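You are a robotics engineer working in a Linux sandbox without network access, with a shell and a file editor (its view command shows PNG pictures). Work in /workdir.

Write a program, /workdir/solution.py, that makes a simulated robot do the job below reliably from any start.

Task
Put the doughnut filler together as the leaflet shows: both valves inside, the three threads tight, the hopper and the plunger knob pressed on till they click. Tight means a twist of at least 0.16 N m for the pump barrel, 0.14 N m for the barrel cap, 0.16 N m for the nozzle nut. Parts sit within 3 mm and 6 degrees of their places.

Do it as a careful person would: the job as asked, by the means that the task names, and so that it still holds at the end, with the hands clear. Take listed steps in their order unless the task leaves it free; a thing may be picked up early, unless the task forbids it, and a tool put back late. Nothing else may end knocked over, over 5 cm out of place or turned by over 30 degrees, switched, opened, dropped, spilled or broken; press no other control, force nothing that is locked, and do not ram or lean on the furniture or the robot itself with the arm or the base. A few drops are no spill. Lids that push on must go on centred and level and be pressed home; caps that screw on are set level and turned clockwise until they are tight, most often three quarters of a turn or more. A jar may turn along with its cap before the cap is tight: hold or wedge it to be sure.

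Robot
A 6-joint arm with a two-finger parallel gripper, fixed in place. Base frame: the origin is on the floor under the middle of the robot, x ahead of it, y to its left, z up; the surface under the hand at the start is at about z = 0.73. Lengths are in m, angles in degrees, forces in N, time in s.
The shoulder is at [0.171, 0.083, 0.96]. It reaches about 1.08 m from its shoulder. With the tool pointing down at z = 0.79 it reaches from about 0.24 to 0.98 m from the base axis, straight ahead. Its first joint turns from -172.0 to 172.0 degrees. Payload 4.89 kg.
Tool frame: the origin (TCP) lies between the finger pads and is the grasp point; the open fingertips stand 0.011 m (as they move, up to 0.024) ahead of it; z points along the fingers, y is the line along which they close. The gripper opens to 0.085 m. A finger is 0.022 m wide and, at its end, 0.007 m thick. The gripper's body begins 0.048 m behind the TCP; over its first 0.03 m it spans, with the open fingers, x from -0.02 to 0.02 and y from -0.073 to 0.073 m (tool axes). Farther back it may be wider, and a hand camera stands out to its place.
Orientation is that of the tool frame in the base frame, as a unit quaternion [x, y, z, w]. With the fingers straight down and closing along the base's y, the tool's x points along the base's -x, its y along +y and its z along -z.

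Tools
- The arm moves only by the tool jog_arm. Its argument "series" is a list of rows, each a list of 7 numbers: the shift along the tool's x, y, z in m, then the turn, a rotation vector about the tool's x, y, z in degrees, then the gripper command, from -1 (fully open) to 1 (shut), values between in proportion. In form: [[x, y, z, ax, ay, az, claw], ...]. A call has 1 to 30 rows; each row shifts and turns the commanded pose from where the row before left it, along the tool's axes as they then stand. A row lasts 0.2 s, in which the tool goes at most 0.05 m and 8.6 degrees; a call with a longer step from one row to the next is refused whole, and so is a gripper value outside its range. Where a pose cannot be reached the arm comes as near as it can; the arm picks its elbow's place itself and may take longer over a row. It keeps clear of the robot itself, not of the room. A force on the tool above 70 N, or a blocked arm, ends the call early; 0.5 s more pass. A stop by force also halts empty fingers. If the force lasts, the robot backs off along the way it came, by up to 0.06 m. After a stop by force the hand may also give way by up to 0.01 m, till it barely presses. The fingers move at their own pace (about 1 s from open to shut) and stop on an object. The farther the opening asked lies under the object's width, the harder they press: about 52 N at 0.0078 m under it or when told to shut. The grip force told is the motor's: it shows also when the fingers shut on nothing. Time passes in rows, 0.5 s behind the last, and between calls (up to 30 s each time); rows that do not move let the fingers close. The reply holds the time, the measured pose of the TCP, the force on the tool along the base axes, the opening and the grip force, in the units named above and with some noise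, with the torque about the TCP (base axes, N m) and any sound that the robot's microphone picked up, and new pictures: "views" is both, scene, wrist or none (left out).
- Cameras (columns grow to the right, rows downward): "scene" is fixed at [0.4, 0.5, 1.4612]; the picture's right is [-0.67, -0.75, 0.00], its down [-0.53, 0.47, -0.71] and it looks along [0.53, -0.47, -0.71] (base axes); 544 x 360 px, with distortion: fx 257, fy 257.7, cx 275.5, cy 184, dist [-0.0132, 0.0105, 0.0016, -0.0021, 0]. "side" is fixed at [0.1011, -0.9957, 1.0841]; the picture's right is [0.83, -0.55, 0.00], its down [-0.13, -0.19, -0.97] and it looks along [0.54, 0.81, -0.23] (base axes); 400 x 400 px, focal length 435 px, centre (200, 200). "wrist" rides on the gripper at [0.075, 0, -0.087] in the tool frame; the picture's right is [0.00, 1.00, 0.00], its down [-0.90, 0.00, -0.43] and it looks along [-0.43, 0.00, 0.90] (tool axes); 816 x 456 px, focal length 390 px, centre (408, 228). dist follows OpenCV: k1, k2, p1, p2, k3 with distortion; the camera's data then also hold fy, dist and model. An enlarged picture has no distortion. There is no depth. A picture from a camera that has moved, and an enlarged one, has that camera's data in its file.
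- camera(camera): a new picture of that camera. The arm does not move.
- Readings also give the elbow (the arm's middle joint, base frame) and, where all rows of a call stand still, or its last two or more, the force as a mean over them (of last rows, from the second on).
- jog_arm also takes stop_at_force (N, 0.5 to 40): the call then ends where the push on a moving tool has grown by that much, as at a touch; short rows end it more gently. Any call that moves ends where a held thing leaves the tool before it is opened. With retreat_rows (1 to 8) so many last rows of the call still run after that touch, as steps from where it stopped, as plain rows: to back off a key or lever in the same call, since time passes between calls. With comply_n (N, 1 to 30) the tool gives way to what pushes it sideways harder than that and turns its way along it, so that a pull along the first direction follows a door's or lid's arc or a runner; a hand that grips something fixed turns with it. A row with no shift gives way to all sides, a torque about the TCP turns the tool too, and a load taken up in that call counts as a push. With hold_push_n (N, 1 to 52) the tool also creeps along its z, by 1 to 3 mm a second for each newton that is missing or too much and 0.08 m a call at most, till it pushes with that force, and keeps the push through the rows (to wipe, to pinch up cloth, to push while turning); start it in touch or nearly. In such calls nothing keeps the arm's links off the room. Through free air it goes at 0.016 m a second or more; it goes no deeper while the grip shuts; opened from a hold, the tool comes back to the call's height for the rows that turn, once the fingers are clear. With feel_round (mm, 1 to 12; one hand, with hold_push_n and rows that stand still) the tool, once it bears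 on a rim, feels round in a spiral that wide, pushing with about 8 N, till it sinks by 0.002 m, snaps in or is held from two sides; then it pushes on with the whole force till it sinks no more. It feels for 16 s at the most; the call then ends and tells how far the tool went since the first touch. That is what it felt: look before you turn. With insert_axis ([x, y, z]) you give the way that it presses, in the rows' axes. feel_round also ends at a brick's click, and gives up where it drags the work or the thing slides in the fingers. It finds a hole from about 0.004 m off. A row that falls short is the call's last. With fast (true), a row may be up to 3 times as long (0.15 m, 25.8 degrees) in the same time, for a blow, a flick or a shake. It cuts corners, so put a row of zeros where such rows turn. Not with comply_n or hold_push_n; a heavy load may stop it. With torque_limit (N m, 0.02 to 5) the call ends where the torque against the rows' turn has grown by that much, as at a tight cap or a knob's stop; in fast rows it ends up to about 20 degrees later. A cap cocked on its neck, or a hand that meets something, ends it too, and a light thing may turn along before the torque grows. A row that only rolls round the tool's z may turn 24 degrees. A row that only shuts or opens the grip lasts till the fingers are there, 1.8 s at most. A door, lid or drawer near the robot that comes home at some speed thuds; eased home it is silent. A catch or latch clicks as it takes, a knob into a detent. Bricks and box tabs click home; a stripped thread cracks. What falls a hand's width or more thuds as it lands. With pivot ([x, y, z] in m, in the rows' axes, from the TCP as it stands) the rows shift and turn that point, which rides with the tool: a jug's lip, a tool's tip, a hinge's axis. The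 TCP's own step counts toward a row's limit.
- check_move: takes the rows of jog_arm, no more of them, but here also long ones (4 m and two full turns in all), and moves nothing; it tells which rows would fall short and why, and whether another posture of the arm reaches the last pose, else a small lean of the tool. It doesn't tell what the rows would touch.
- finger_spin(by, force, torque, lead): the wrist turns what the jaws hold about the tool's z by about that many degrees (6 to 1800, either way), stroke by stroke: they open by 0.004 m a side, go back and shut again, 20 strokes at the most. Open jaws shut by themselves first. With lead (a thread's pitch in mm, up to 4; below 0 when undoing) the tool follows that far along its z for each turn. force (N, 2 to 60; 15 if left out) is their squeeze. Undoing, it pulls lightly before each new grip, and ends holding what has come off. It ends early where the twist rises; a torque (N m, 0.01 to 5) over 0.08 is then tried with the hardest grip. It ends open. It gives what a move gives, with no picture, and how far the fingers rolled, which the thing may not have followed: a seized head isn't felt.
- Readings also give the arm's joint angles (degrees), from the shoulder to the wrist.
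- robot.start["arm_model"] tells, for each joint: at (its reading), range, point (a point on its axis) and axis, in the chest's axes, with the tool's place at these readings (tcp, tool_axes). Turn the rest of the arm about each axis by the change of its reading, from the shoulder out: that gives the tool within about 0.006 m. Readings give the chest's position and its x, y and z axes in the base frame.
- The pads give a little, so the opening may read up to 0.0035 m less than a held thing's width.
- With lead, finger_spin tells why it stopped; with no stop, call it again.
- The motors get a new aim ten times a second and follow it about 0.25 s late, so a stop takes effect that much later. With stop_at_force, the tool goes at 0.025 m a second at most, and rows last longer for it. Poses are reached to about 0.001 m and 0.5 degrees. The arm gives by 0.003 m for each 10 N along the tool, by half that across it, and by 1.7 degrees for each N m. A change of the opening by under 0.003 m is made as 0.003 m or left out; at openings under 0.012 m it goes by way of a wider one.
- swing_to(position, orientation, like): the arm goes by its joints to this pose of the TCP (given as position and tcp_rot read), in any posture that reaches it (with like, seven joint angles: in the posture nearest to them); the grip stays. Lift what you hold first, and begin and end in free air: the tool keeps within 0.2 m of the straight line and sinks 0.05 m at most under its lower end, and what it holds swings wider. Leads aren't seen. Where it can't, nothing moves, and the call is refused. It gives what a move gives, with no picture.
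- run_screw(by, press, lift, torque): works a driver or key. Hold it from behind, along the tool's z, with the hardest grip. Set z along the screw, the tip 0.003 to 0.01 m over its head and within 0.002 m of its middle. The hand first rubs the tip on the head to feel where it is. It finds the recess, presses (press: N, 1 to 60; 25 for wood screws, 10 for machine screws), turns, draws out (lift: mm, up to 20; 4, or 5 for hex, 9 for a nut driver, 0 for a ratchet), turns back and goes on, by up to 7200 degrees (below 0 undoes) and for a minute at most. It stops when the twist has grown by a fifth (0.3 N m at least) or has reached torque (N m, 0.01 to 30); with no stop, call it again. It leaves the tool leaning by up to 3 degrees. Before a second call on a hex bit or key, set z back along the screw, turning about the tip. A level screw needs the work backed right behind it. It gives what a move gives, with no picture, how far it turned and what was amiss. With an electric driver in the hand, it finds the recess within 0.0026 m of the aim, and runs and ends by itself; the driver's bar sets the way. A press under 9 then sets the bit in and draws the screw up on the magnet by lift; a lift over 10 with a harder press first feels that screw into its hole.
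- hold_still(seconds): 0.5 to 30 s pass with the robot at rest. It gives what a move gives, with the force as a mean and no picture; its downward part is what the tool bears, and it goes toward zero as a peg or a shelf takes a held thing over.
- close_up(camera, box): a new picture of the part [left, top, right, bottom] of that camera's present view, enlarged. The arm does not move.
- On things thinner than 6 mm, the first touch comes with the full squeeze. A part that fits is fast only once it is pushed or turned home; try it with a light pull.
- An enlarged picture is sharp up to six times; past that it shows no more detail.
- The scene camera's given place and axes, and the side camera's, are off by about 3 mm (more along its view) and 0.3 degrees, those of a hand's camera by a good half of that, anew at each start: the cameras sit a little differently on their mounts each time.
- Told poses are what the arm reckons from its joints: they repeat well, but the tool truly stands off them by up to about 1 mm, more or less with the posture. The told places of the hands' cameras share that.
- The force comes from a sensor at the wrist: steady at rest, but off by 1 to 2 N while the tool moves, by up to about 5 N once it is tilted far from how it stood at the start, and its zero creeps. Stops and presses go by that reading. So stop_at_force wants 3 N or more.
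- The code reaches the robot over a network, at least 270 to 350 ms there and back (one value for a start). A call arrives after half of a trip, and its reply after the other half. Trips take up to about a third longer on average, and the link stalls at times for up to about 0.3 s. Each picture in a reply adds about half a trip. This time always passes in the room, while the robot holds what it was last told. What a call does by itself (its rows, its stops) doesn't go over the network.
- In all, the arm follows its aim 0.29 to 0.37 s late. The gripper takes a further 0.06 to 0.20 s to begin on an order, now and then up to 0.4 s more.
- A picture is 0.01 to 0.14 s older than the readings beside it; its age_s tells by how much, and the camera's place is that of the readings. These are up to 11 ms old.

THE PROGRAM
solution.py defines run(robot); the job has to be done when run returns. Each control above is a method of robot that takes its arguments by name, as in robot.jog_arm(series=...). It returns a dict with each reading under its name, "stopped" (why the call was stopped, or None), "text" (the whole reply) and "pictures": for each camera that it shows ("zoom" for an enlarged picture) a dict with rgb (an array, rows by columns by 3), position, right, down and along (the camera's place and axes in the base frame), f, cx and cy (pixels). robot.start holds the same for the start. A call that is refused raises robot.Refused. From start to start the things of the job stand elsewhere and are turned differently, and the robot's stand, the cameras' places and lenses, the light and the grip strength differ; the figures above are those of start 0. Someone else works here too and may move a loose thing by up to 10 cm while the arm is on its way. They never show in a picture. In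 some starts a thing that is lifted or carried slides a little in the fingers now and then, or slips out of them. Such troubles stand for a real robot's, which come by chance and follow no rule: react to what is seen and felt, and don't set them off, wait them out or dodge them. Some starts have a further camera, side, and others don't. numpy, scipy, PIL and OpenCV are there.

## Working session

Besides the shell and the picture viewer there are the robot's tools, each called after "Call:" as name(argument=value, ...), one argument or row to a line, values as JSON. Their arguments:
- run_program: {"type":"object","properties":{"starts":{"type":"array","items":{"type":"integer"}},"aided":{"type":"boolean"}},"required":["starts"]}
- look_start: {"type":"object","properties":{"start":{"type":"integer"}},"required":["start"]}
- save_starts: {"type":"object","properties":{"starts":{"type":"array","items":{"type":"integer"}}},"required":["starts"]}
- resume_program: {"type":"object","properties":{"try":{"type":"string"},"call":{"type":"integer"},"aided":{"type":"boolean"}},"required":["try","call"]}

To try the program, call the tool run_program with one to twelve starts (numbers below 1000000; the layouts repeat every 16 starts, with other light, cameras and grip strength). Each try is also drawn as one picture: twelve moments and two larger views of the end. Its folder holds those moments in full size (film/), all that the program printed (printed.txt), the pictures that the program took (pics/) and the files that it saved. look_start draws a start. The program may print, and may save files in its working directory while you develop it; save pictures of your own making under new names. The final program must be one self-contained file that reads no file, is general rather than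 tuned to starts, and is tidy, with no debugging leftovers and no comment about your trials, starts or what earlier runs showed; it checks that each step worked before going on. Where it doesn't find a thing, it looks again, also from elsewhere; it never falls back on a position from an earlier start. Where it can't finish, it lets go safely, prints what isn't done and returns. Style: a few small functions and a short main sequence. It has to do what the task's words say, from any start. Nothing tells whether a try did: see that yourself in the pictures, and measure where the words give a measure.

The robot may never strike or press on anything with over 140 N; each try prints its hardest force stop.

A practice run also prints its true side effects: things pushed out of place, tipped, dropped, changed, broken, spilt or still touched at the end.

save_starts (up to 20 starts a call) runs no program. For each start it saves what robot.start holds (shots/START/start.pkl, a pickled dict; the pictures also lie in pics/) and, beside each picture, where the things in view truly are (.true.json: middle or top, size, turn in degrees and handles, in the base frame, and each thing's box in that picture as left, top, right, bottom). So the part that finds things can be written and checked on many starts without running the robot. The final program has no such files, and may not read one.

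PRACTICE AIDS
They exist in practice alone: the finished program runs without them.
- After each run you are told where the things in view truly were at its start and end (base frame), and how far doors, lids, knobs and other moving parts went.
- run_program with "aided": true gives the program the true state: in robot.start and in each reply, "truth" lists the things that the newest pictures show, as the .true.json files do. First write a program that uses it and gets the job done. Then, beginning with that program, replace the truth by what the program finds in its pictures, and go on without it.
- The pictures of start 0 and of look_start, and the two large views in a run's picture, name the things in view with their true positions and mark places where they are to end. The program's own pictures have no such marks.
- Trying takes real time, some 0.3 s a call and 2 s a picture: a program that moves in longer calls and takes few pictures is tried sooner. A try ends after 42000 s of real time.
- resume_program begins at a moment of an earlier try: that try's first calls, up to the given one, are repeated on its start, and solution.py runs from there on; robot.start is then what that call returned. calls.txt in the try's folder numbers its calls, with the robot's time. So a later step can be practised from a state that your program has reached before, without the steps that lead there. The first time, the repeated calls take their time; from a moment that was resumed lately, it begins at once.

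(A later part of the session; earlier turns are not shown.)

```bash
cd /workdir && cat src/55_scout.py src/57_hands.py src/59_main.py
```

```text
# ---------------------------------------------------------------- getting about and keeping track of things

SURE, SEEN = 0.36, 0.28


def lookouts():
    """Poses high over the bench from which the camera sees all of it from several sides."""
    for radius, turn, bearings in ((0.42, 0, range(-56, 57, 28)), (0.6, -90, range(62, -39, -20)), (0.79, 90, range(-52, 39, 15))):
        for b in bearings:
            yield tool_at(apply(frame((SHOULDER[0], 0, 1.1), (0, 0, b)), np.array([radius, 0, 0])), b + turn)


class Bench:
    """What stands on the bench, and the arm that looks at it and moves over it."""

    def __init__(self, robot):
        self.arm, self.things, self.mounted = Arm(robot), [], []
        self.clutter = np.zeros(CELLS, np.float32)
        self.base = self.tint = self.surface = None

    def others(self, *things):
        return [thing for thing in self.things if thing not in things]

    def terrain(self, *without):
        return Terrain(self.others(self.arm.held, *without), self.clutter)

    def travel(self, goal, clearance=0.04):
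        arm, points = self.arm, hand_points(self.arm.opening)
        if arm.held:
            points = np.vstack([points, apply(inverse(arm.pose), arm.held.skin(0.008))])
        stopped = arm.move(*self.terrain().way(arm.pose, goal, points, clearance))
        if stopped:
            raise Trouble(stopped)

    def view_from(self, pose, point=None, span=None):
        self.travel(pose)
        return self.arm.look(point, span)

    def views_around(self, point, height, sides, span=None):
        """Views of a point from about these sides, and from at least this height over it."""
        self.arm.fingers(0.085)
        terrain, hand, views = self.terrain(), hand_points(0.085), []
        for side in sides:
            options = []
            for turn, lean in ((turn, lean) for turn in range(-60, 61, 15) for lean in (-15, 0, 15, 30)):
                pose = tool_at(point, bearing(point - SHOULDER) - 12 + side + turn, lean) @ frame((-0.02, 0, -height))
                rise = max(0, 0.03 - terrain.room(pose, hand, terrain.around))
                pose = raised(pose, rise)
                options.append((terrain.cost([pose], 0.085) + abs(turn) / 40 + abs(lean) / 30 + rise / 0.04, pose))
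            views.append(self.view_from(cheapest(options, "look"), point if span else None, span))
        return views

    def inspect(self, thing):
        return self.views_around(thing.middle, thing.size / 2 + 0.05, (-65, 65), thing.size + 0.09)

    def take_stock(self, kinds):
        """Surveys the bench, sets the camera right on the base and finds a thing of each kind."""
        views = [self.view_from(pose) for pose in lookouts()]
        self.tint = bench_tint(views)
        survey = Survey(views, self.tint)
        self.base = survey.find("base", [], [0])[1]
        if self.base is None:
            raise Trouble("the base is not to be seen")
        self.things, self.clutter = [self.base], survey.clutter([self.base])
        self.arm.mount = calibrate(self.base, self.views_around(self.base.at(40, -8), 0.13, (-120, 0, 120)))
        for view in views:
            view.pose = moved_in(view.hand[0].pose, self.arm.mount) @ view.pose
        survey, doubtful = Survey(views, self.tint), []
        for kind in kinds:
            score, thing = survey.find(kind, self.things, LOOKS[kind][1])
            if score > SURE:
                self.things.append(thing)
            else:
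                doubtful.append(kind)
        self.clutter, self.surface = survey.clutter(self.things), survey.bare
        for kind in doubtful:
            thing = self.seek(kind, survey, self.things)
            self.things += [thing] if thing else []
        self.clutter = survey.clutter(self.things)

    def seek(self, kind, survey, known):
        """Finds a thing in a survey and makes sure of it from close by."""
        usual, unusual = LOOKS[kind][1:]
        known = list(known)
        for tilts in (usual, usual + unusual, usual + unusual):
            score, thing = survey.find(kind, known, tilts)
            if thing is None or kind in ("leaflet", "board") or score < SEEN and tilts is usual and unusual:
                if score > SEEN:
                    return thing
                continue
            views = self.views_around(thing.middle, 0.16, (-110, 0, 110))
            score, better = Survey(views, self.tint).find(kind, self.others(*self.others(*known)), tilts)
            if score > SURE:
                return better
            known.append(thing)

    def find_again(self, thing):
        """Looks for a thing round its last place, and then all over the bench."""
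        known, place = self.others(thing), thing.middle * (1, 1, 0) + BENCH * UP
        for views in (lambda: self.views_around(place, 0.26, (-130, -45, 45, 130)),
                      lambda: [self.view_from(pose) for pose in lookouts()]):
            found = self.seek(thing.kind, Survey(views(), self.tint), known)
            if found:
                thing.pose = found.pose
                return
        raise Trouble(f"the {thing.kind} is not to be found")

    def follow_base(self, views, point):
        """Fits the base to the views, and takes along what is mounted on it."""
        before = self.base.pose
        score = fit(self.base, views, self.others(self.base), frame(point), (4, 4, 0.02, 0.02, 0.02, 3), (5, 3, 1.5, 0.8, 0.4))
        for thing in self.mounted:
            thing.pose = self.base.pose @ inverse(before) @ thing.pose
        return score

    def free_spot(self, near, thing):
        """A place on the bench with room around it."""
        free = (self.terrain(thing).near == 0) & (widened(self.surface, 0.03) > 0.9)
        room = cv2.distanceTransform(np.uint8(free), cv2.DIST_L2, 3) * CELL
        spots = CORNER + np.dstack([*np.indices(CELLS)[::-1], np.zeros(CELLS)]) * CELL
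        reach = np.linalg.norm((spots - SHOULDER)[..., :2], axis=2)
        worth = 6 * np.minimum(room, 0.085) - np.linalg.norm(spots - near, axis=2) - 5 * np.abs(reach - np.clip(reach, 0.42, 0.76))
        return spots.reshape(-1, 3)[worth.argmax()]


# ---------------------------------------------------------------- taking, carrying and fitting parts

# The fingers' middle line crosses the part's axis at height, or passes it at side, and ends inset beyond (mm).
Grip = namedtuple("Grip", "height width leans side inset", defaults=((0, 10, 20), 0, 7))
GRIPS = {"valve": Grip(30, 12), "nozzle": Grip(54, 7.6), "nut": Grip(13, 41.8, (-30,)), "barrel": Grip(64, 38),
         "piston": Grip(104, 9.8), "cap": Grip(11, 48), "spring": Grip(22, 17.2), "knob": Grip(24, 39.4),
         "hopper": Grip(127, 4, (20, 35, 45), 43.6, 12), "lid": Grip(28, 25.2)}
LYING_GRIPS = {"nozzle": Grip(15, 24.4), "barrel": Grip(52, 38, inset=10), "piston": Grip(55, 9.8), "spring": Grip(17, 17.2)}
SWEEP, PITCH, TWIST = 120, 2 * MM, 0.3


def grips(part):
    """Ways to take a part: the tool's pose, the width between the pads and the tool's lean from the part's axis."""
    grip, poses = GRIPS[part.kind], [part.pose]
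    if not part.upright and part.kind != "hopper":
        grip = LYING_GRIPS.get(part.kind, grip)._replace(leans=(40, 50, -55))
        poses += [part.pose @ about(UP * part.size / 2, (180, 0, 0))] * (part.kind == "barrel")
    tip = fingertip(grip.width * MM)
    for pose, lean, side in ((pose, lean, side) for pose in poses for lean in grip.leans for side in {grip.side, -grip.side}):
        for spin in range(0, 360, 10) if part.upright else [bearing(-lean * pose[2, :2])]:
            tool = pose @ tool_at(UP * grip.height * MM, spin, lean) @ frame((0, side * MM, grip.inset * MM - tip))
            lowest = apply(tool, np.array([(-0.011, 0, tip), (0.011, 0, tip)]))[:, 2].min()
            yield raised(tool, max(0, BENCH + 3 * MM - lowest)), grip.width * MM, lean, pose


def swept(pose, point, sweep):
    return [about(point, -UP * turn) @ pose for turn in range(0, sweep + 1, 20)]


class Fitter(Bench):
    def grasp(self, part, sweep=0):
        """Closes the fingers on a part, where they have room to turn it by sweep."""
        arm, terrain = self.arm, self.terrain(part, *self.on_axis(part.at(0)))
        rise = lambda tool: max(part.top + 0.035 - tool[2, 3], 0.04) / max(-tool[2, 2], 0.75)
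        tool, width, _, part.pose = cheapest(
            ((terrain.cost([tool @ frame(-UP * rise(tool)), *swept(tool, part.at(0), sweep)], width + 0.02) + abs(lean) / 25,
              (tool, width, lean, pose)) for tool, width, lean, pose in grips(part)), f"take the {part.kind}")
        arm.fingers(0.085)
        before, view = part.pose, self.view_from(tool @ frame(-UP * rise(tool)), part.middle, part.size + 0.09)
        if settle(part, [view], self.others(part), (4, 2.5, 1.5, 0.8, 0.4, 0.3)) < SEEN:
            raise Trouble(f"the {part.kind} is not where it was")
        tool = part.pose @ inverse(before) @ tool
        arm.fingers(width + 0.02)
        arm.aim(tool @ frame(-UP * (rise(tool) - 0.01)))
        self.zero = arm.load(part.at(0))
        if arm.move(tool, step=0.005, stop_at_force=5):
            raise Trouble(f"the fingers met something on the way to the {part.kind}")
        arm.fingers(width - 0.009)
        if not arm.gripping or abs(arm.opening - width) > 3.5 * MM:
            raise Trouble(f"the fingers missed the {part.kind}")
        arm.hold(part)
        self.fit_held(arm.look(part.middle, part.size + 0.07), pinned=part.kind != "hopper")

    def fit_held(self, view, pinned):
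        """Fits the held part; pinned, it has only shifted sideways."""
        arm, part = self.arm, self.arm.held
        axes = frame(arm.pose[:3, 3], (0, 0, bearing(arm.pose[:3, 1]) - 90)) @ frame(-UP * 0.01)
        play, reaches = ((1, 1, 0.02, 0.02, 0.02, 0.02), (1.5, 0.8, 0.4, 0.3)) if pinned else ((2, 1, 3, 1, 5, 1), (5, 3, 1.5, 0.8, 0.4, 0.3))
        score = fit(part, [view], self.others(part), axes, play, reaches)
        arm.hold(part)
        return score

    def check_held(self, view):
        """Makes sure that the part is still in the fingers, and notes how it has slid."""
        arm, part, before = self.arm, self.arm.held, self.arm.held.pose
        if not arm.gripping:
            raise Trouble(f"the {part.kind} slipped out")
        if self.fit_held(view, pinned=True) < SURE or distance(part.at(0), before[:3, 3]) > 0.6 * MM or part.kind == "hopper":
            part.pose = before
            if self.fit_held(view, pinned=False) < SEEN:
                raise Trouble(f"the {part.kind} has shifted in the fingers")

    def fetch(self, part):
        """Takes up a part so that it can be fitted; one that lies is stood up first."""
        while True:
            ready = part.upright or part.kind == "hopper"
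            self.grasp(part)
            self.arm.move(raised(self.arm.pose, 0.03), step=0.01)
            self.check_held(self.arm.look(part.middle, part.size + 0.07))
            if ready:
                return
            self.set_down(self.free_spot(part.middle, part))
            if settle(part, self.inspect(part), self.others(part), (3, 1.5, 0.8, 0.4)) < SEEN:
                raise Trouble(f"the {part.kind} did not stay standing")

    def holding_at(self, point, yaw):
        """The tool's pose at which the held part stands upright with its foot at the point."""
        upright = Rotation.align_vectors([-UP], [self.arm.in_hand[:3, 2]])[0].as_rotvec(degrees=True)
        turn = tool_at((0, 0, 0), yaw) @ frame(turn=upright)
        return frame(point - apply(turn, self.arm.in_hand[:3, 3])) @ turn

    def bring(self, seat, entry, sweep=0):
        """Brings the held part upright over the entry, turned so that the hand has room at the seat; gives the view and yaw."""
        arm, part, terrain = self.arm, self.arm.held, self.terrain(*self.on_axis(seat))
        poses = lambda yaw: [self.holding_at(entry + UP * 0.02, yaw), *swept(self.holding_at(seat + UP * 0.004, yaw), seat, sweep)]
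        yaw = cheapest(((terrain.cost(poses(yaw), arm.opening + 0.014), yaw) for yaw in range(0, 360, 10)), f"set the {part.kind} down")
        self.travel(poses(yaw)[0], 0.018)
        view = arm.look((part.middle + entry) / 2, part.size + 0.09)
        self.check_held(view)
        return view, yaw

    def lower(self, seat, entry, yaw, force):
        """Lowers the held part till it bears; tells how far above the seat that is, in mm."""
        arm = self.arm
        arm.aim(self.holding_at(entry + UP * 0.004, yaw))
        self.zero = arm.load(seat)
        arm.move(raised(arm.pose, seat[2] - entry[2] - 0.014), step=0.002, stop_at_force=force)
        return (arm.held.at(0) - seat)[2] / MM

    def set_down(self, spot):
        part = self.arm.held
        self.lower(spot, spot + UP * 0.004, self.bring(spot, spot)[1], 4)
        self.release()
        part.pose = frame(part.at(0) * (1, 1, 0) + UP * BENCH)

    def release(self):
        """Takes the load off, lets go and draws the fingers back."""
        arm, part = self.arm, self.arm.held
        arm.relax(self.zero)
        arm.fingers(arm.opening + 0.014)
        arm.held = None
        depth = part.top - arm.pose[2, 3] + 0.045
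        arm.move(arm.pose @ frame(-UP * np.clip(depth, 0.03, 0.07)), step=0.015)

    def on_axis(self, point):
        return [thing for thing in self.mounted if distance(thing.at(0)[:2], point[:2]) < 0.01]

    def insert(self, step):
        """Lowers the held part on to its place."""
        arm, part = self.arm, self.arm.held
        place = lambda height: self.base.at(height, step.x)
        for attempt in range(3):
            view, yaw = self.bring(place(step.seat), place(step.entry), SWEEP + 20 if step.fix == "screw" else 0)
            self.follow_base([view], place(step.entry))
            mate = max(self.on_axis(place(0)), key=lambda thing: thing.top, default=None)
            entry = place(step.entry)
            if mate and mate.kind != "valve":
                fit(mate, [view], self.others(mate), frame(entry), (1, 1, 0.02, 0.1, 0.1, 0.02))
                entry = mate.at((entry - mate.at(0))[2] / MM)
            seat = entry - UP * (step.entry - step.seat) * MM
            gap = self.lower(seat, entry, yaw, step.force)
            if gap > step.slack and attempt:
                arm.push(10, feel_round=3)
                gap = (part.at(0) - seat)[2] / MM
            if gap <= step.slack:
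                return
            arm.move(raised(arm.pose, (step.entry - step.seat - gap + 12) * MM), step=0.01)
        raise Trouble(f"the {part.kind} does not go in")

    def screw(self, step):
        """Turns the held part clockwise, stroke by stroke, until it is tight."""
        arm, part, axis = self.arm, self.arm.held, self.arm.held.at(0)
        start, width = arm.pose, arm.opening
        for _ in range(16):
            for _ in range(SWEEP // 30):
                stopped = arm.turn(axis, 30, 3, PITCH, torque_limit=0.2)
                arm.relax(self.zero)
                if stopped:
                    break
            if stopped and self.tighten(axis, width):
                return
            arm.fingers(width + 0.012)
            arm.held, start = None, raised(start, max(arm.pose[2, 3] - start[2, 3], -PITCH * SWEEP / 360))
            arm.turn(axis, turn_of(arm.pose @ inverse(start))[2], 8)
            arm.aim(start)
            self.regrip(part, axis, width)
        raise Trouble(f"the {part.kind} does not get tight")

    def regrip(self, part, axis, width):
        self.zero = self.arm.load(axis, 3)
        self.arm.fingers(width - 0.009)
        if not self.arm.gripping:
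            raise Trouble(f"the fingers lost the {part.kind}")
        self.arm.hold(part)
        self.arm.relax(self.zero)

    def tighten(self, axis, width):
        """Turns on in small steps, feeling the twist; tells whether it got high enough."""
        arm = self.arm
        arm.fingers(width + 0.012)
        self.regrip(arm.held, axis, width)
        for _ in range(25):
            arm.turn(axis, 0.7, 1)
            if (arm.load(axis, 2) - self.zero)[5] > TWIST:
                return True
        return False

    def press(self, step):
        """Presses the part down, harder and harder, until it clicks."""
        arm, part = self.arm, self.arm.held
        if part.kind == "hopper":
            self.release()
            rim = lambda yaw: tool_at(part.at(131) + UP * (fingertip(0.084) + 0.006), yaw)
            terrain = self.terrain(part)
            arm.fingers(0.084)
            goal = cheapest(((terrain.cost([rim(yaw)], 0.084), rim(yaw)) for yaw in range(0, 360, 10)), "press the hopper")
            self.travel(goal)
            arm.aim(goal)
            self.zero = arm.load(part.at(0))
            arm.move(raised(goal, -0.02), step=0.002, stop_at_force=5)
        for force in (25, 38, 52):
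            arm.push(force)
            if "click" in arm.reply["text"]:
                break
        if not arm.held:
            arm.move(raised(arm.pose, 0.05), step=0.01)

    def check(self, part, step):
        """Looks at the part from two sides; tells how far above its seat it is (mm), or None if it isn't at its place."""
        part.pose = self.base.pose @ frame((step.x * MM, 0, step.seat * MM))
        views = self.inspect(part)
        self.follow_base(views, part.at(0))
        seat = part.pose = self.base.pose @ frame((step.x * MM, 0, step.seat * MM))
        score = fit(part, views, self.others(part), frame(part.middle), (1, 1, 3, 1.5, 1.5, 0.02), (3, 2, 1.2, 0.8, 0.4, 0.3))
        if score > SEEN and distance(part.at(0)[:2], seat[:2, 3]) < 2.5 * MM and angle_between(part.axis, UP) < 4:
            return (part.at(0)[2] - seat[2, 3]) / MM


# ---------------------------------------------------------------- the job

# Heights of the part's foot over the bench (mm): where it meets its mate and where it ends. It is lowered with
# force (N), and may then still be slack (mm) above its seat, which fix takes up.
Step = namedtuple("Step", "kind x entry seat force slack fix")
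STEPS = [
    Step("valve", HOPPER_PORT, 61, 41, 15, 2, None),
    Step("valve", NOZZLE_PORT, 55, 41, 15, 2, None),
    Step("nozzle", NOZZLE_PORT, 78, 55, 10, 2, None),
    Step("nut", NOZZLE_PORT, 139, 46, 8, 7, "screw"),
    Step("barrel", BOSS, 50, 40, 8, 7, "screw"),
    Step("piston", BOSS, 115, 50, 15, 2, None),
    Step("cap", BOSS, 165, 103, 8, 7, "screw"),
    Step("spring", BOSS, 165, 119, 4, 2, None),
    Step("knob", BOSS, 165, 153, 6, 10, "press"),
    Step("hopper", HOPPER_PORT, 61, 49, 8, 9.5, "press"),
    Step("lid", HOPPER_PORT, 180, 173.5, 12, 2, None),
]


def let_go(fitter):
    """Leaves whatever is in the fingers standing, and gets the hand clear."""
    arm = fitter.arm
    if arm.held and arm.gripping:
        try:
            fitter.set_down(fitter.free_spot(arm.held.middle, arm.held))
            return
        except Trouble:
            pass
    arm.fingers(arm.opening + 0.02)
    arm.held = None
    arm.move(arm.pose @ frame(-UP * 0.05), step=0.015)


def mount(fitter, step):
    """Fits one part, finding it again and starting over when something goes wrong."""
    part = next((thing for thing in fitter.others(*fitter.mounted) if thing.kind == step.kind), None)
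    if part is None:
        raise Trouble(f"no {step.kind} was found")
    for _ in range(6):
        try:
            fitter.fetch(part)
            fitter.insert(step)
            if step.fix:
                getattr(fitter, step.fix)(step)
            if fitter.arm.held:
                fitter.release()
            gap = fitter.check(part, step)
            fitter.mounted.append(part)
            return
        except Trouble as trouble:
            print(f"{step.kind}: {trouble}; trying again")
            let_go(fitter)
            fitter.find_again(part)
    raise Trouble(f"the {step.kind} could not be fitted")


def run(robot):
    fitter = Fitter(robot)
    try:
        fitter.take_stock([*list(LOOKS)[1:], "valve"])
        for step in STEPS:
            mount(fitter, step)
    except (Trouble, robot.Refused) as trouble:
        let_go(fitter)
        print(f"Stopped: {trouble}. Not done:", ", ".join(step.kind for step in STEPS[len(fitter.mounted):]))
```

```bash
cd /workdir && cat src/30_survey.py; cat dev/hook.py dev/dbg.py dev/k1.py dev/off.py
```

```text
# ---------------------------------------------------------------- finding the things on the bench

CELL, LAYER = 0.004, 0.008
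CORNER, CELLS = np.array([0.0, -0.95, BENCH]), (480, 300)
COLOURS = ["grey", "dark", "red", "brass", "green"]

# Colour, and the tilts at which a thing rests on the bench; the first ones are the usual ones.
LOOKS = {
    "base": ("grey", [0], []), "leaflet": ("grey", [28], []), "board": ("grey", [0], []),
    "hopper": ("grey", [0, 68, 84], [180]), "lid": ("red", [0], [148, 180]), "barrel": ("grey", [0, 90], []),
    "holder": ("grey", [0], []), "cap": ("dark", [0], [90, 180]), "knob": ("red", [0], [64, 180]),
    "nut": ("brass", [0], [90, 180]), "piston": ("grey", [0], [94]), "nozzle": ("grey", [0], [99]),
    "spring": ("grey", [0], [90]), "valve": ("green", [0], [103]),
}

# Where in another thing a part may stand.
STANDS = {("piston", "holder"): [(0, 0, 4)], ("hopper", "board"): [(13, -45, 6.5), (-13, 45, 6.5)],
          ("valve", "board"): [(13, -45, 4), (-13, 45, 4)]}


def ramp(value, zero, one):
    return np.clip((value - zero) / (one - zero), 0, 1)


def tints(rgb):
    red, green, blue = np.log(np.float32(rgb) + 2).transpose(2, 0, 1)
    return np.dstack([red - green, blue - green, green])


def bench_tint(views):
    samples = np.vstack([tints(view.rgb[::5, ::5]).reshape(-1, 3) for view in views])
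    counts, reds, blues = np.histogram2d(samples[:, 0], samples[:, 1], 30, [(-0.6, -0.06), (-0.5, 0.1)])
    i, j = np.unravel_index(counts.argmax(), counts.shape)
    return np.median(samples[np.hypot(samples[:, 0] - reds[i], samples[:, 1] - blues[j]) < 0.08], 0)


def colours(view, bench):
    """How much each pixel is of each of COLOURS, and last, of the bench's colour."""
    red, blue, light = (tints(cv2.GaussianBlur(view.rgb, (0, 0), 0.6)) - bench).transpose(2, 0, 1)
    shade = ramp(light, -0.2, -1)
    bare = ramp(np.hypot(red + 0.1 * shade, blue + 0.06 * shade), 0.12 + 0.04 * shade, 0.05 + 0.04 * shade)
    grey = (1 - bare) * ramp(np.hypot(red - 0.18, blue - 0.1), 0.28, 0.18)
    return np.float32(np.dstack([grey, grey * ramp(light, 0, -0.4), ramp(red, 0.5, 0.8) * ramp(blue, -0.3, -0.1),
                                 ramp(red, 0.15, 0.3) * ramp(blue, -0.15, -0.45), ramp(red, -0.12, -0.3), bare]))


def onto_level(view, image, height):
    """The image as it falls on the grid of cells at a height above the bench."""
    cells = np.array([[CELL, 0, CORNER[0]], [0, CELL, CORNER[1]], [0, 0, BENCH + height], [0, 0, 1]])
    mapping = view.projection @ cells
    level = cv2.warpPerspective(image, mapping, CELLS[::-1], flags=cv2.INTER_LINEAR | cv2.WARP_INVERSE_MAP)
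    rows, columns = np.ogrid[:CELLS[0], :CELLS[1]]
    level[mapping[2, 0] * columns + mapping[2, 1] * rows + mapping[2, 2] <= 0] = 0
    return level


def cells_of(points):
    column, row = np.round((points[..., :2] - CORNER[:2]) / CELL).astype(int).T
    return np.clip(row.T, 0, CELLS[0] - 1), np.clip(column.T, 0, CELLS[1] - 1)


def widened(heights, by):
    size = 2 * round(by / CELL) + 1
    return cv2.dilate(heights, cv2.getStructuringElement(cv2.MORPH_ELLIPSE, (size, size)))


def height_map(things):
    heights = np.zeros(CELLS, np.float32)
    for thing in things:
        skin = thing.skin(0.003)
        np.maximum.at(heights, cells_of(skin), np.float32(skin[:, 2] - BENCH))
    return heights


def resting(kind, tilt):
    """The thing lying on the bench at this tilt, with its middle over the origin."""
    thing = Thing(kind, frame(turn=(0, tilt, 0)))
    low, high = np.percentile(thing.skin(0.004), (0, 100), 0)
    return frame(-(low + high) / 2 * (1, 1, 0) + UP * (BENCH - low[2])) @ thing.pose


def ring_around(points):
    """Spots just outside these points as seen from above, about as many to each side."""
    corners = points[cv2.convexHull(np.float32(points[:, :2]), returnPoints=False)[:, 0]]
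    ring = np.vstack([line(a, b, CELL)[0] + 2 * CELL * unit(np.cross(b - a, UP)) for a, b in zip(corners, np.roll(corners, -1, 0))])
    bearings = bearing(((ring - (ring.min(0) + ring.max(0)) / 2)[:, :2] / np.ptp(ring[:, :2], axis=0)).T)
    return ring[[np.argmin(np.abs(wrap(bearings - b))) for b in range(0, 360, 9)]]


def settle(thing, views, others, reaches=(1.5, 0.8, 0.4, 0.3)):
    """Fits a thing that rests on something."""
    play = (5, 5, 0.02, 0.02, 0.02, 5) if abs(thing.axis[2]) > 0.9999 else (5, 5, 0.5, 3, 3, 8)
    return fit(thing, views, others, frame(thing.middle), play, reaches)


class Survey:
    """What several views agree on: the colour of each cell of the space above the bench."""

    def __init__(self, views, bench):
        self.views = views
        self.volume = np.zeros((len(COLOURS) + 1, 14, *CELLS), np.float32)
        seen = [np.float32(~view.cover(view.hand, 4))[..., None] for view in views]
        self.images = [np.dstack([colours(view, bench) * mask, mask]) for view, mask in zip(views, seen)]
        for k in range(self.volume.shape[1]):
            levels = np.array([onto_level(view, image, k * LAYER) for view, image in zip(views, self.images)])
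            self.volume[:, k] = np.moveaxis(levels[..., :-1].sum(0) / (levels[..., -1:].sum(0) + 0.2), -1, 0)
            if k == 0:
                self.bare, self.seen = np.moveaxis(levels[..., -2:].max(0), -1, 0)

    def guesses(self, kind, tilt, known):
        """Scores and poses at which the thing has its colour all over and the bench around it."""
        thing, colour = Thing(kind, resting(kind, tilt)), LOOKS[kind][0]
        skin, boxy = np.random.default_rng(0).permutation(thing.skin(0.003)), isinstance(thing.solids[0], Box)
        skin[:, 2] = np.minimum(skin[:, 2], BENCH + (LAYER if boxy else 0.1))
        alike = widened(height_map([o for o in known if LOOKS[o.kind][0] == colour or o.kind == "leaflet"]), CELL) > 0
        taken = widened(height_map(known), CELL) > 0
        inside = (self.volume[COLOURS.index(colour)] + 1j) * np.float32(np.where(alike, 0.1, 1))
        inside[(np.arange(len(inside))[:, None, None] + 0.7) * LAYER < height_map(known)] = 1j - 1
        outside = np.where(taken, np.complex64(0.07 + 0.1j), np.minimum(2 * self.volume[-1], 1) + 1j)
        stride = 1 if thing.size < 0.1 else 2
        likely = (self.volume[COLOURS.index(colour), :4].max(0) > 0.15) & (widened(self.bare, 0.02 + thing.size / 4) > 0.9)
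        rows, columns = stride * np.array(np.nonzero(likely[::stride, ::stride]))
        turns = np.arange(0, 360, min(10, 1 / thing.size)) if tilt % 180 or boxy else np.zeros(1)
        scores, ring = np.ones((len(turns), len(rows)), np.float32), ring_around(skin)
        for k, turn in enumerate(turns):
            for points, image, power in ((skin[:100], inside, 3 if boxy else 1), (ring, outside, 2)):
                steps = np.round(apply(frame(-UP * BENCH, (0, 0, turn)), points) / (CELL, CELL, LAYER))
                offsets = np.int32(steps @ (1, CELLS[1], CELLS[0] * CELLS[1]))
                mean = image.take(np.int32(rows * CELLS[1] + columns)[:, None] + offsets, mode="clip").mean(1)
                scores[k] *= np.maximum(mean.real / (mean.imag + 0.07), 0) ** power
        while scores.size and scores.max() > 0.02:
            k, best = np.unravel_index(scores.argmax(), scores.shape)
            place = CORNER * (1, 1, 0) + (columns[best] * CELL, rows[best] * CELL, 0)
            if kind != "leaflet" or abs(wrap(turns[k] - bearing(place))) < 70:
                yield scores[k, best], frame(place, (0, 0, turns[k])) @ thing.pose
            scores[np.ix_(np.abs(wrap(turns - turns[k])) < 15, np.hypot(rows - rows[best], columns - columns[best]) < 4)] = 0

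    def match(self, thing, known):
        """Fits the thing to the nearest views; tells the share of its edges that match."""
        views = sorted((v for v in self.views if v.shows(thing.middle)), key=lambda v: v.pixel_size(thing.middle))[:5]
        score = settle(thing, views, known, np.geomspace(2 + min(50 * thing.size, 7), 1, 5)) if views else 0
        return settle(thing, views, known, (4, 3, 2, 1.5, 1)) if score > 0.17 else score

    def find(self, kind, known, tilts):
        """How well the best matching thing of this kind matches, and that thing."""
        def poses():
            yield from (other.pose @ frame(np.array(place) * MM) for other in known for place in STANDS.get((kind, other.kind), ()))
            guesses = [guess for tilt in tilts for guess in islice(self.guesses(kind, tilt, known), 15)]
            yield from (pose for _, pose in sorted(guesses, key=lambda guess: -guess[0])[:30])
            yield from [about(thing.middle, UP * turn) @ thing.pose for _, thing in found[:3] for turn in (-10, 10, -20, 20)]

        found = []
        for pose in poses():
            thing = Thing(kind, pose)
            score = self.match(thing, known)
            if all(np.linalg.norm(thing.middle - other.middle) > 0.015 for other in known):
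                found = sorted([*found, (score, thing)], key=lambda f: -f[0])
            if len(found) > 6 and found[0][0] > 0.38:
                break
        return found[0] if found else (0, None)

    def clutter(self, known):
        """Heights of whatever else stands about: nothing stands where some view sees the bench or a known thing."""
        bare = [np.maximum(image[..., -2], view.cover(known, 4) * image[..., -1]) for view, image in zip(self.views, self.images)]
        top = np.argwhere(cv2.erode(self.bare, np.ones((5, 5))) > 0.9)[:, ::-1]
        blocked = self.seen > 0.9
        floor = hull_mask([*top, cells_of(np.zeros(3))[::-1]]) & ~hull_mask(top)
        blocked &= ~floor & (widened(np.float32(hull_mask(top)), 0.06) > 0)
        tall = cv2.blur(self.volume[0, 0], (9, 9)) > 0.5
        heights = np.zeros(CELLS, np.float32)
        for height in np.arange(0, 0.3, 0.015):
            blocked &= np.max([onto_level(view, image, height) for view, image in zip(self.views, bare)], 0) < 0.5
            heights += 0.015 * (blocked & (tall | (height < 0.085)))
        return cv2.morphologyEx(heights, cv2.MORPH_OPEN, np.ones((3, 3)))


def hull_mask(cells):
    return cv2.fillConvexPoly(np.zeros(CELLS, np.uint8), cv2.convexHull(np.int32(cells)), 1) > 0


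# ================= dev helpers
import pickle,time
NAMES={'base':'filler base','nozzle':'filling nozzle','nut':'nozzle nut','barrel':'pump barrel','cap':'barrel cap','spring':'return spring','knob':'plunger knob','lid':'hopper lid','holder':'piston holder','board':'draining board'}
KINDS={NAMES.get(k,k):k for k in SOLIDS}
def middle_of(t):
    s=apply(inverse(t.pose),t.skin(0.01)); return apply(t.pose,(s.min(0)+s.max(0))/2)
def from_truth(x):
    k=KINDS[x['name']]; t=Thing(k,frame(turn=(0,0,x['yaw']))@frame(turn=(0,x['tilt'],0)))
    t.pose=frame(np.array(x['centre'])-middle_of(t))@t.pose
    return t
SHOT=[0]
def shot(view,things,tag):
    im=view.rgb[...,::-1].copy()
    for t in things:
        P,_=visible_edges(view,t,[o for o in things if o is not t])
        for u in view.pixels(P): cv2.circle(im,(int(u[0]*16),int(u[1]*16)),14,(255,0,255),-1,cv2.LINE_AA,4)
    SHOT[0]+=1; cv2.imwrite(f'o{SHOT[0]:03d}_{tag}.jpg',im,[1,92])
def mm(v): return np.round(np.asarray(v)*1e3,1).tolist()
def rd(v,n=1): return np.round(v,n).tolist()
def extra(arm):
    skip=('time','position','tcp_rot','force','ft_torque','opening','finger_force','joint angles','elbow','chest','joints allow')
    return ' | '.join(l for l in arm.reply['text'].split('\n') if l and not l.startswith(skip))[:400].replace('the force on the tool changed by as much as was asked; the commanded pose now lies on the row\'s line, as far along as the tool got','F')
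def state(arm,tag):
    print(tag,'z',mm(arm.pose[2,3]-BENCH),'F',rd(arm.force),'T',rd(arm.reply['ft_torque'],3),'w',mm(arm.opening),arm.reply['finger_force'],extra(arm))


# ================= dev logging (not part of the final program)
import builtins
LOG=open('log.txt','w') if __name__!='__main__' else None
def log(*a):
    print(*a,file=LOG,flush=True)
def after(cls,name,f):
    g=getattr(cls,name)
    def w(self,*a,**k):
        try: r=g(self,*a,**k)
        except Trouble as e:
            log('  !!',name,e); raise
        f(self,r,*a,**k); return r
    setattr(cls,name,w)
def st(arm): return f"t{arm.reply['time']:.0f} z{mm(arm.pose[2,3]-BENCH)} F{rd(arm.force)} w{mm(arm.opening)}/{arm.reply['finger_force']:.0f}"
_fit=fit; QUIET=[0]; VIEWS=[]
def fit(thing,views,others,axes,play,reaches=(1.5,0.8,0.4,0.3)):
    p0,a0=thing.at(0),thing.axis; sc=_fit(thing,views,others,axes,play,reaches)
    if not QUIET[0]:
        who=sys._getframe(1).f_code.co_name; who=sys._getframe(2).f_code.co_name if who in('settle','follow_base') else who
        if thing.kind!='base' or sc<0.3 or distance(p0,thing.at(0))>0.001: shot(views[0],[thing],thing.kind+'_'+who)
        log(f'   fit#{SHOT[0]}',thing.kind,who,rd(sc,2),'moved',mm(thing.at(0)-p0),rd(angle_between(a0,thing.axis)),'tilt',rd(angle_between(UP,thing.axis)))
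        if thing.kind in KEEP: VIEWS.append((thing.kind,who,thing.pose,[(v.rgb,v.lens,v.pose,v.hand[0].pose) for v in views])); pickle.dump(VIEWS,open('views.pkl','wb'))
    return sc
KEEP=()
import sys
_find=Survey.find
def find(self,kind,known,tilts):
    QUIET[0]=1; r=_find(self,kind,known,tilts); QUIET[0]=0
    log('  find',kind,rd(r[0],2),r[1] and (mm(r[1].middle),rd(angle_between(UP,r[1].axis),0)),len(self.views)); return r
Survey.find=find
def rdlog(s,r,reply):
    e=extra(s)
    if reply.get('stopped') or any(w in reply['text'] for w in('sound','click','thud','crack','hear','short','felt','sank')): log('    ~',st(s),e.replace('mean force','mf')[:260])
after(Arm,'read',rdlog)
after(Fitter,'grasp',lambda s,r,p,*a:log(' grasp',p.kind,st(s.arm),'inhand',mm(s.arm.in_hand[:3,3]),'lean',rd(angle_between(-UP,s.arm.pose[:3,2]),0)))
after(Fitter,'lower',lambda s,r,*a:log(' lower gap',rd(r),st(s.arm)))
after(Fitter,'check',lambda s,r,p,step:log('CHECK',p.kind,r if r is None else rd(r),st(s.arm)))
after(Fitter,'tighten',lambda s,r,*a:log(' tighten',r))
after(Arm,'push',lambda s,r,f,**k:log(' push',f,k,st(s),extra(s)[:200]))
after(Bench,'take_stock',lambda s,r,k:log('STOCK mount',mm(apply(s.arm.mount,UP*0.04)-UP*0.04),rd(turn_of(s.arm.mount),2)))
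for n in('insert','screw','fetch','find_again'): after(Fitter,n,lambda *a:None)
def turnlog(s,r,point,deg,rate,*a,**k):
    if deg>0:
        L=s.load(point,2)-FITTER[0].zero; log(f'    turn {deg:.1f} yaw {bearing(s.pose[:3,1]):.1f} z{mm(s.pose[2,3]-BENCH)} F{rd(L[:3])} T{rd(L[3:],2)}')
after(Arm,'turn',turnlog)
FITTER=[]; after(Bench,'__init__',lambda s,r,robot:FITTER.append(s))
KEEP=("barrel","hopper","holder")
import sys,glob,json,os
exec(''.join(open(f).read() for f in sorted(glob.glob('/workdir/src/[0-5]*.py')))+open('/workdir/dev/hook.py').read())
def pic_view(f,gap=85):
    p=json.load(open(f[:-4]+'.json')); p['rgb']=cv2.imread(f)[...,::-1].copy(); C=camera_pose(p)
    return View(p,C,[Thing('hand',C@inverse(CAMERA),hand_solids(gap))])
def draw(view,things,scale=1,crop=None):
    im=cv2.resize(view.rgb[...,::-1],None,fx=scale,fy=scale,interpolation=cv2.INTER_CUBIC)
    for t in things:
        P,_=visible_edges(view,t,[o for o in things if o is not t])
        for u in (view.pixels(P)+0.5)*scale-0.5: cv2.circle(im,(int(u[0]*16),int(u[1]*16)),12,(255,0,255),-1,cv2.LINE_AA,4)
    if crop is not None:
        c=np.int32(view.pixels(crop[0])*scale); h=crop[1]
        im=cv2.copyMakeBorder(im,h,h,h,h,0)[max(c[1],0):c[1]+2*h,max(c[0],0):c[0]+2*h]
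    return im
sys.path.insert(0,'/workdir/dev'); from montage import montage
```

```bash
cd /workdir && ls runs/016_start2 | head -80; wc -l runs/016_start2/log.txt; grep -n "barrel" runs/016_start2/log.txt | head -60
```

```text
calls.txt
film
film.png
log.txt
o001_valve_grasp.jpg
o002_valve_fit_held.jpg
o003_valve_fit_held.jpg
o004_valve_fit_held.jpg
o005_valve_fit_held.jpg
o006_valve_check.jpg
o007_valve_grasp.jpg
o008_valve_grasp.jpg
o009_valve_fit_held.jpg
o010_valve_fit_held.jpg
o011_valve_fit_held.jpg
o012_valve_fit_held.jpg
o013_valve_fetch.jpg
o014_valve_grasp.jpg
o015_valve_fit_held.jpg
o016_valve_fit_held.jpg
o017_valve_fit_held.jpg
o018_valve_fit_held.jpg
o019_valve_check.jpg
o020_nozzle_grasp.jpg
o021_nozzle_fit_held.jpg
o022_nozzle_fit_held.jpg
o023_nozzle_fit_held.jpg
o024_nozzle_fit_held.jpg
o025_nozzle_check.jpg
o026_nut_grasp.jpg
o027_nut_fit_held.jpg
o028_nut_fit_held.jpg
o029_nut_fit_held.jpg
o030_nozzle_insert.jpg
o031_nut_fit_held.jpg
o032_nozzle_insert.jpg
o033_nut_check.jpg
o034_barrel_grasp.jpg
o035_barrel_fit_held.jpg
o036_barrel_fit_held.jpg
o037_barrel_fit_held.jpg
o038_barrel_fit_held.jpg
o039_barrel_fetch.jpg
o040_barrel_grasp.jpg
o041_barrel_fit_held.jpg
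o042_barrel_fit_held.jpg
o043_barrel_fit_held.jpg
o044_barrel_fit_held.jpg
o045_barrel_fit_held.jpg
o046_barrel_grasp.jpg
o047_barrel_fit_held.jpg
o048_barrel_fit_held.jpg
o049_barrel_fit_held.jpg
o050_barrel_fit_held.jpg
o051_barrel_fit_held.jpg
o052_barrel_grasp.jpg
o053_barrel_fit_held.jpg
o054_barrel_fit_held.jpg
o055_barrel_fit_held.jpg
o056_barrel_fit_held.jpg
o057_barrel_fit_held.jpg
o058_barrel_fit_held.jpg
o059_barrel_fit_held.jpg
o060_barrel_grasp.jpg
o061_barrel_fit_held.jpg
o062_barrel_fit_held.jpg
o063_barrel_fit_held.jpg
o064_barrel_fit_held.jpg
o065_barrel_fit_held.jpg
o066_barrel_fit_held.jpg
o067_barrel_grasp.jpg
o068_barrel_fit_held.jpg
o069_barrel_fit_held.jpg
o070_barrel_fit_held.jpg
o071_barrel_fit_held.jpg
o072_barrel_fit_held.jpg
o073_barrel_fit_held.jpg
o074_barrel_grasp.jpg
o075_barrel_fit_held.jpg
o076_barrel_fit_held.jpg
614 runs/016_start2/log.txt
6:  find barrel 0.3 ([713.4, -605.5, 748.0], 92.0) 18
16:  find barrel 0.3 ([713.5, -605.6, 747.6], 92.0) 18
17:  find barrel 0.43 ([712.7, -603.7, 748.5], 89.0) 3
128:   fit#34 barrel grasp 0.52 moved [0.1, 0.3, 0.1] 0.9 tilt 89.4
129:   fit#35 barrel fit_held 0.56 moved [-0.1, -0.5, 0.0] 0.0 tilt 89.4
130: grasp barrel t1046 z28.7 F[-0.3, -0.7, -0.3] w38.1/44 inhand [39.0, 0.1, 46.1] lean 40.0
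131:   fit#36 barrel fit_held 0.57 moved [0.3, 0.2, 0.0] 0.0 tilt 89.3
132:   fit#37 barrel fit_held 0.44 moved [0.9, -0.3, 0.0] 0.0 tilt 0.3
133:   fit#38 barrel fit_held 0.51 moved [-0.4, 2.3, 0.9] 6.1 tilt 6.4
136:   fit#39 barrel fetch 0.54 moved [0.6, -1.6, -0.0] 0.0 tilt 0.0
137:   fit#40 barrel grasp 0.61 moved [0.1, 0.2, -0.0] 0.0 tilt 0.0
138:   fit#41 barrel fit_held 0.59 moved [0.8, -0.1, -0.0] 0.0 tilt 0.0
139: grasp barrel t1107 z79.6 F[-1.0, -0.4, 0.4] w38.1/41 inhand [-0.7, 0.1, 79.6] lean 0.0
140:   fit#42 barrel fit_held 0.62 moved [0.2, 0.2, -0.0] 0.0 tilt 0.1
141:   fit#43 barrel fit_held 0.63 moved [0.5, 0.0, -0.0] 0.0 tilt 0.0
209:  !! screw the barrel does not get tight
210:   fit#44 barrel fit_held 0.63 moved [2.1, -1.0, 0.0] 0.0 tilt 0.2
211:   fit#45 barrel fit_held 0.66 moved [1.9, -0.5, 0.6] 0.2 tilt 0.3
214:  find barrel 0.49 ([423.1, -237.6, 767.5], 0.0) 4
215:  find barrel 0.48 ([422.9, -237.4, 767.5], 0.0) 3
216:   fit#46 barrel grasp 0.59 moved [-0.2, 0.2, -0.0] 0.0 tilt 0.0
217:   fit#47 barrel fit_held 0.57 moved [0.7, -0.2, -0.0] 0.0 tilt 0.1
218: grasp barrel t1995 z79.1 F[-0.8, -0.1, 0.2] w38.1/42 inhand [-0.6, 0.2, 79.1] lean 0.0
219:   fit#48 barrel fit_held 0.59 moved [0.1, 0.1, -0.0] 0.0 tilt 0.1
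220:   fit#49 barrel fit_held 0.59 moved [-0.0, -0.2, -0.0] 0.0 tilt 0.3
288:  !! screw the barrel does not get tight
289:   fit#50 barrel fit_held 0.35 moved [-1.4, 0.6, -0.0] 0.0 tilt 0.0
290:   fit#51 barrel fit_held 0.66 moved [-0.7, -2.2, -5.9] 1.7 tilt 1.7
293:  find barrel 0.49 ([423.4, -236.4, 767.5], 0.0) 4
294:  find barrel 0.48 ([423.3, -236.3, 767.5], 0.0) 3
295:   fit#52 barrel grasp 0.56 moved [0.1, 0.1, -0.0] 0.0 tilt 0.0
296:   fit#53 barrel fit_held 0.55 moved [0.3, 0.3, -0.0] 0.0 tilt 0.0
297: grasp barrel t2953 z79.8 F[-0.2, 1.3, 0.5] w36.7/51 inhand [0.7, 0.5, 79.8] lean 0.0
298:   fit#54 barrel fit_held 0.58 moved [0.4, -0.6, -0.0] 0.0 tilt 0.0
299:   fit#55 barrel fit_held 0.64 moved [0.5, -0.9, -0.4] 0.5 tilt 0.5
300:   fit#56 barrel fit_held 0.68 moved [0.7, -0.2, 0.0] 0.0 tilt 0.0
301:   fit#57 barrel fit_held 0.68 moved [0.6, -0.3, -0.1] 0.3 tilt 0.3
369:  !! screw the barrel does not get tight
370:   fit#58 barrel fit_held 0.63 moved [1.4, 0.4, 0.0] 0.0 tilt 0.3
371:   fit#59 barrel fit_held 0.69 moved [2.0, 0.5, -0.9] 0.8 tilt 1.0
374:  find barrel 0.48 ([423.9, -236.8, 767.5], 0.0) 4
375:  find barrel 0.48 ([423.8, -236.8, 767.5], 0.0) 3
376:   fit#60 barrel grasp 0.59 moved [-0.1, -0.0, -0.0] 0.0 tilt 0.0
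377:   fit#61 barrel fit_held 0.59 moved [0.2, 0.3, -0.0] 0.0 tilt 0.0
378: grasp barrel t3842 z79.8 F[-1.3, 1.5, -0.4] w36.7/51 inhand [-0.7, 0.8, 79.8] lean 0.0
379:   fit#62 barrel fit_held 0.62 moved [0.1, -0.2, -0.0] 0.0 tilt 0.2
380:   fit#63 barrel fit_held 0.62 moved [0.6, 0.0, -0.0] 0.0 tilt 0.3
381:   fit#64 barrel fit_held 0.67 moved [1.4, 0.4, -0.9] 0.2 tilt 0.3
449:  !! screw the barrel does not get tight
450:   fit#65 barrel fit_held 0.56 moved [0.8, -0.3, -0.0] 0.0 tilt 0.3
451:   fit#66 barrel fit_held 0.68 moved [-0.1, -0.4, -0.1] 0.9 tilt 1.1
454:  find barrel 0.49 ([423.6, -237.3, 767.5], 0.0) 4
455:  find barrel 0.49 ([423.6, -237.2, 767.5], 0.0) 3
456:   fit#67 barrel grasp 0.59 moved [-0.0, 0.0, -0.0] 0.0 tilt 0.0
457:   fit#68 barrel fit_held 0.56 moved [0.5, 0.3, -0.0] 0.0 tilt 0.0
458: grasp barrel t4760 z79.5 F[-0.3, 0.2, -0.6] w36.7/51 inhand [0.8, 0.3, 79.5] lean 0.0
459:   fit#69 barrel fit_held 0.61 moved [0.2, -0.0, -0.0] 0.0 tilt 0.1
460:   fit#70 barrel fit_held 0.59 moved [0.5, -0.5, -0.0] 0.0 tilt 0.4
461:   fit#71 barrel fit_held 0.67 moved [1.2, -0.5, -0.9] 0.7 tilt 0.7
529:  !! screw the barrel does not get tight
```

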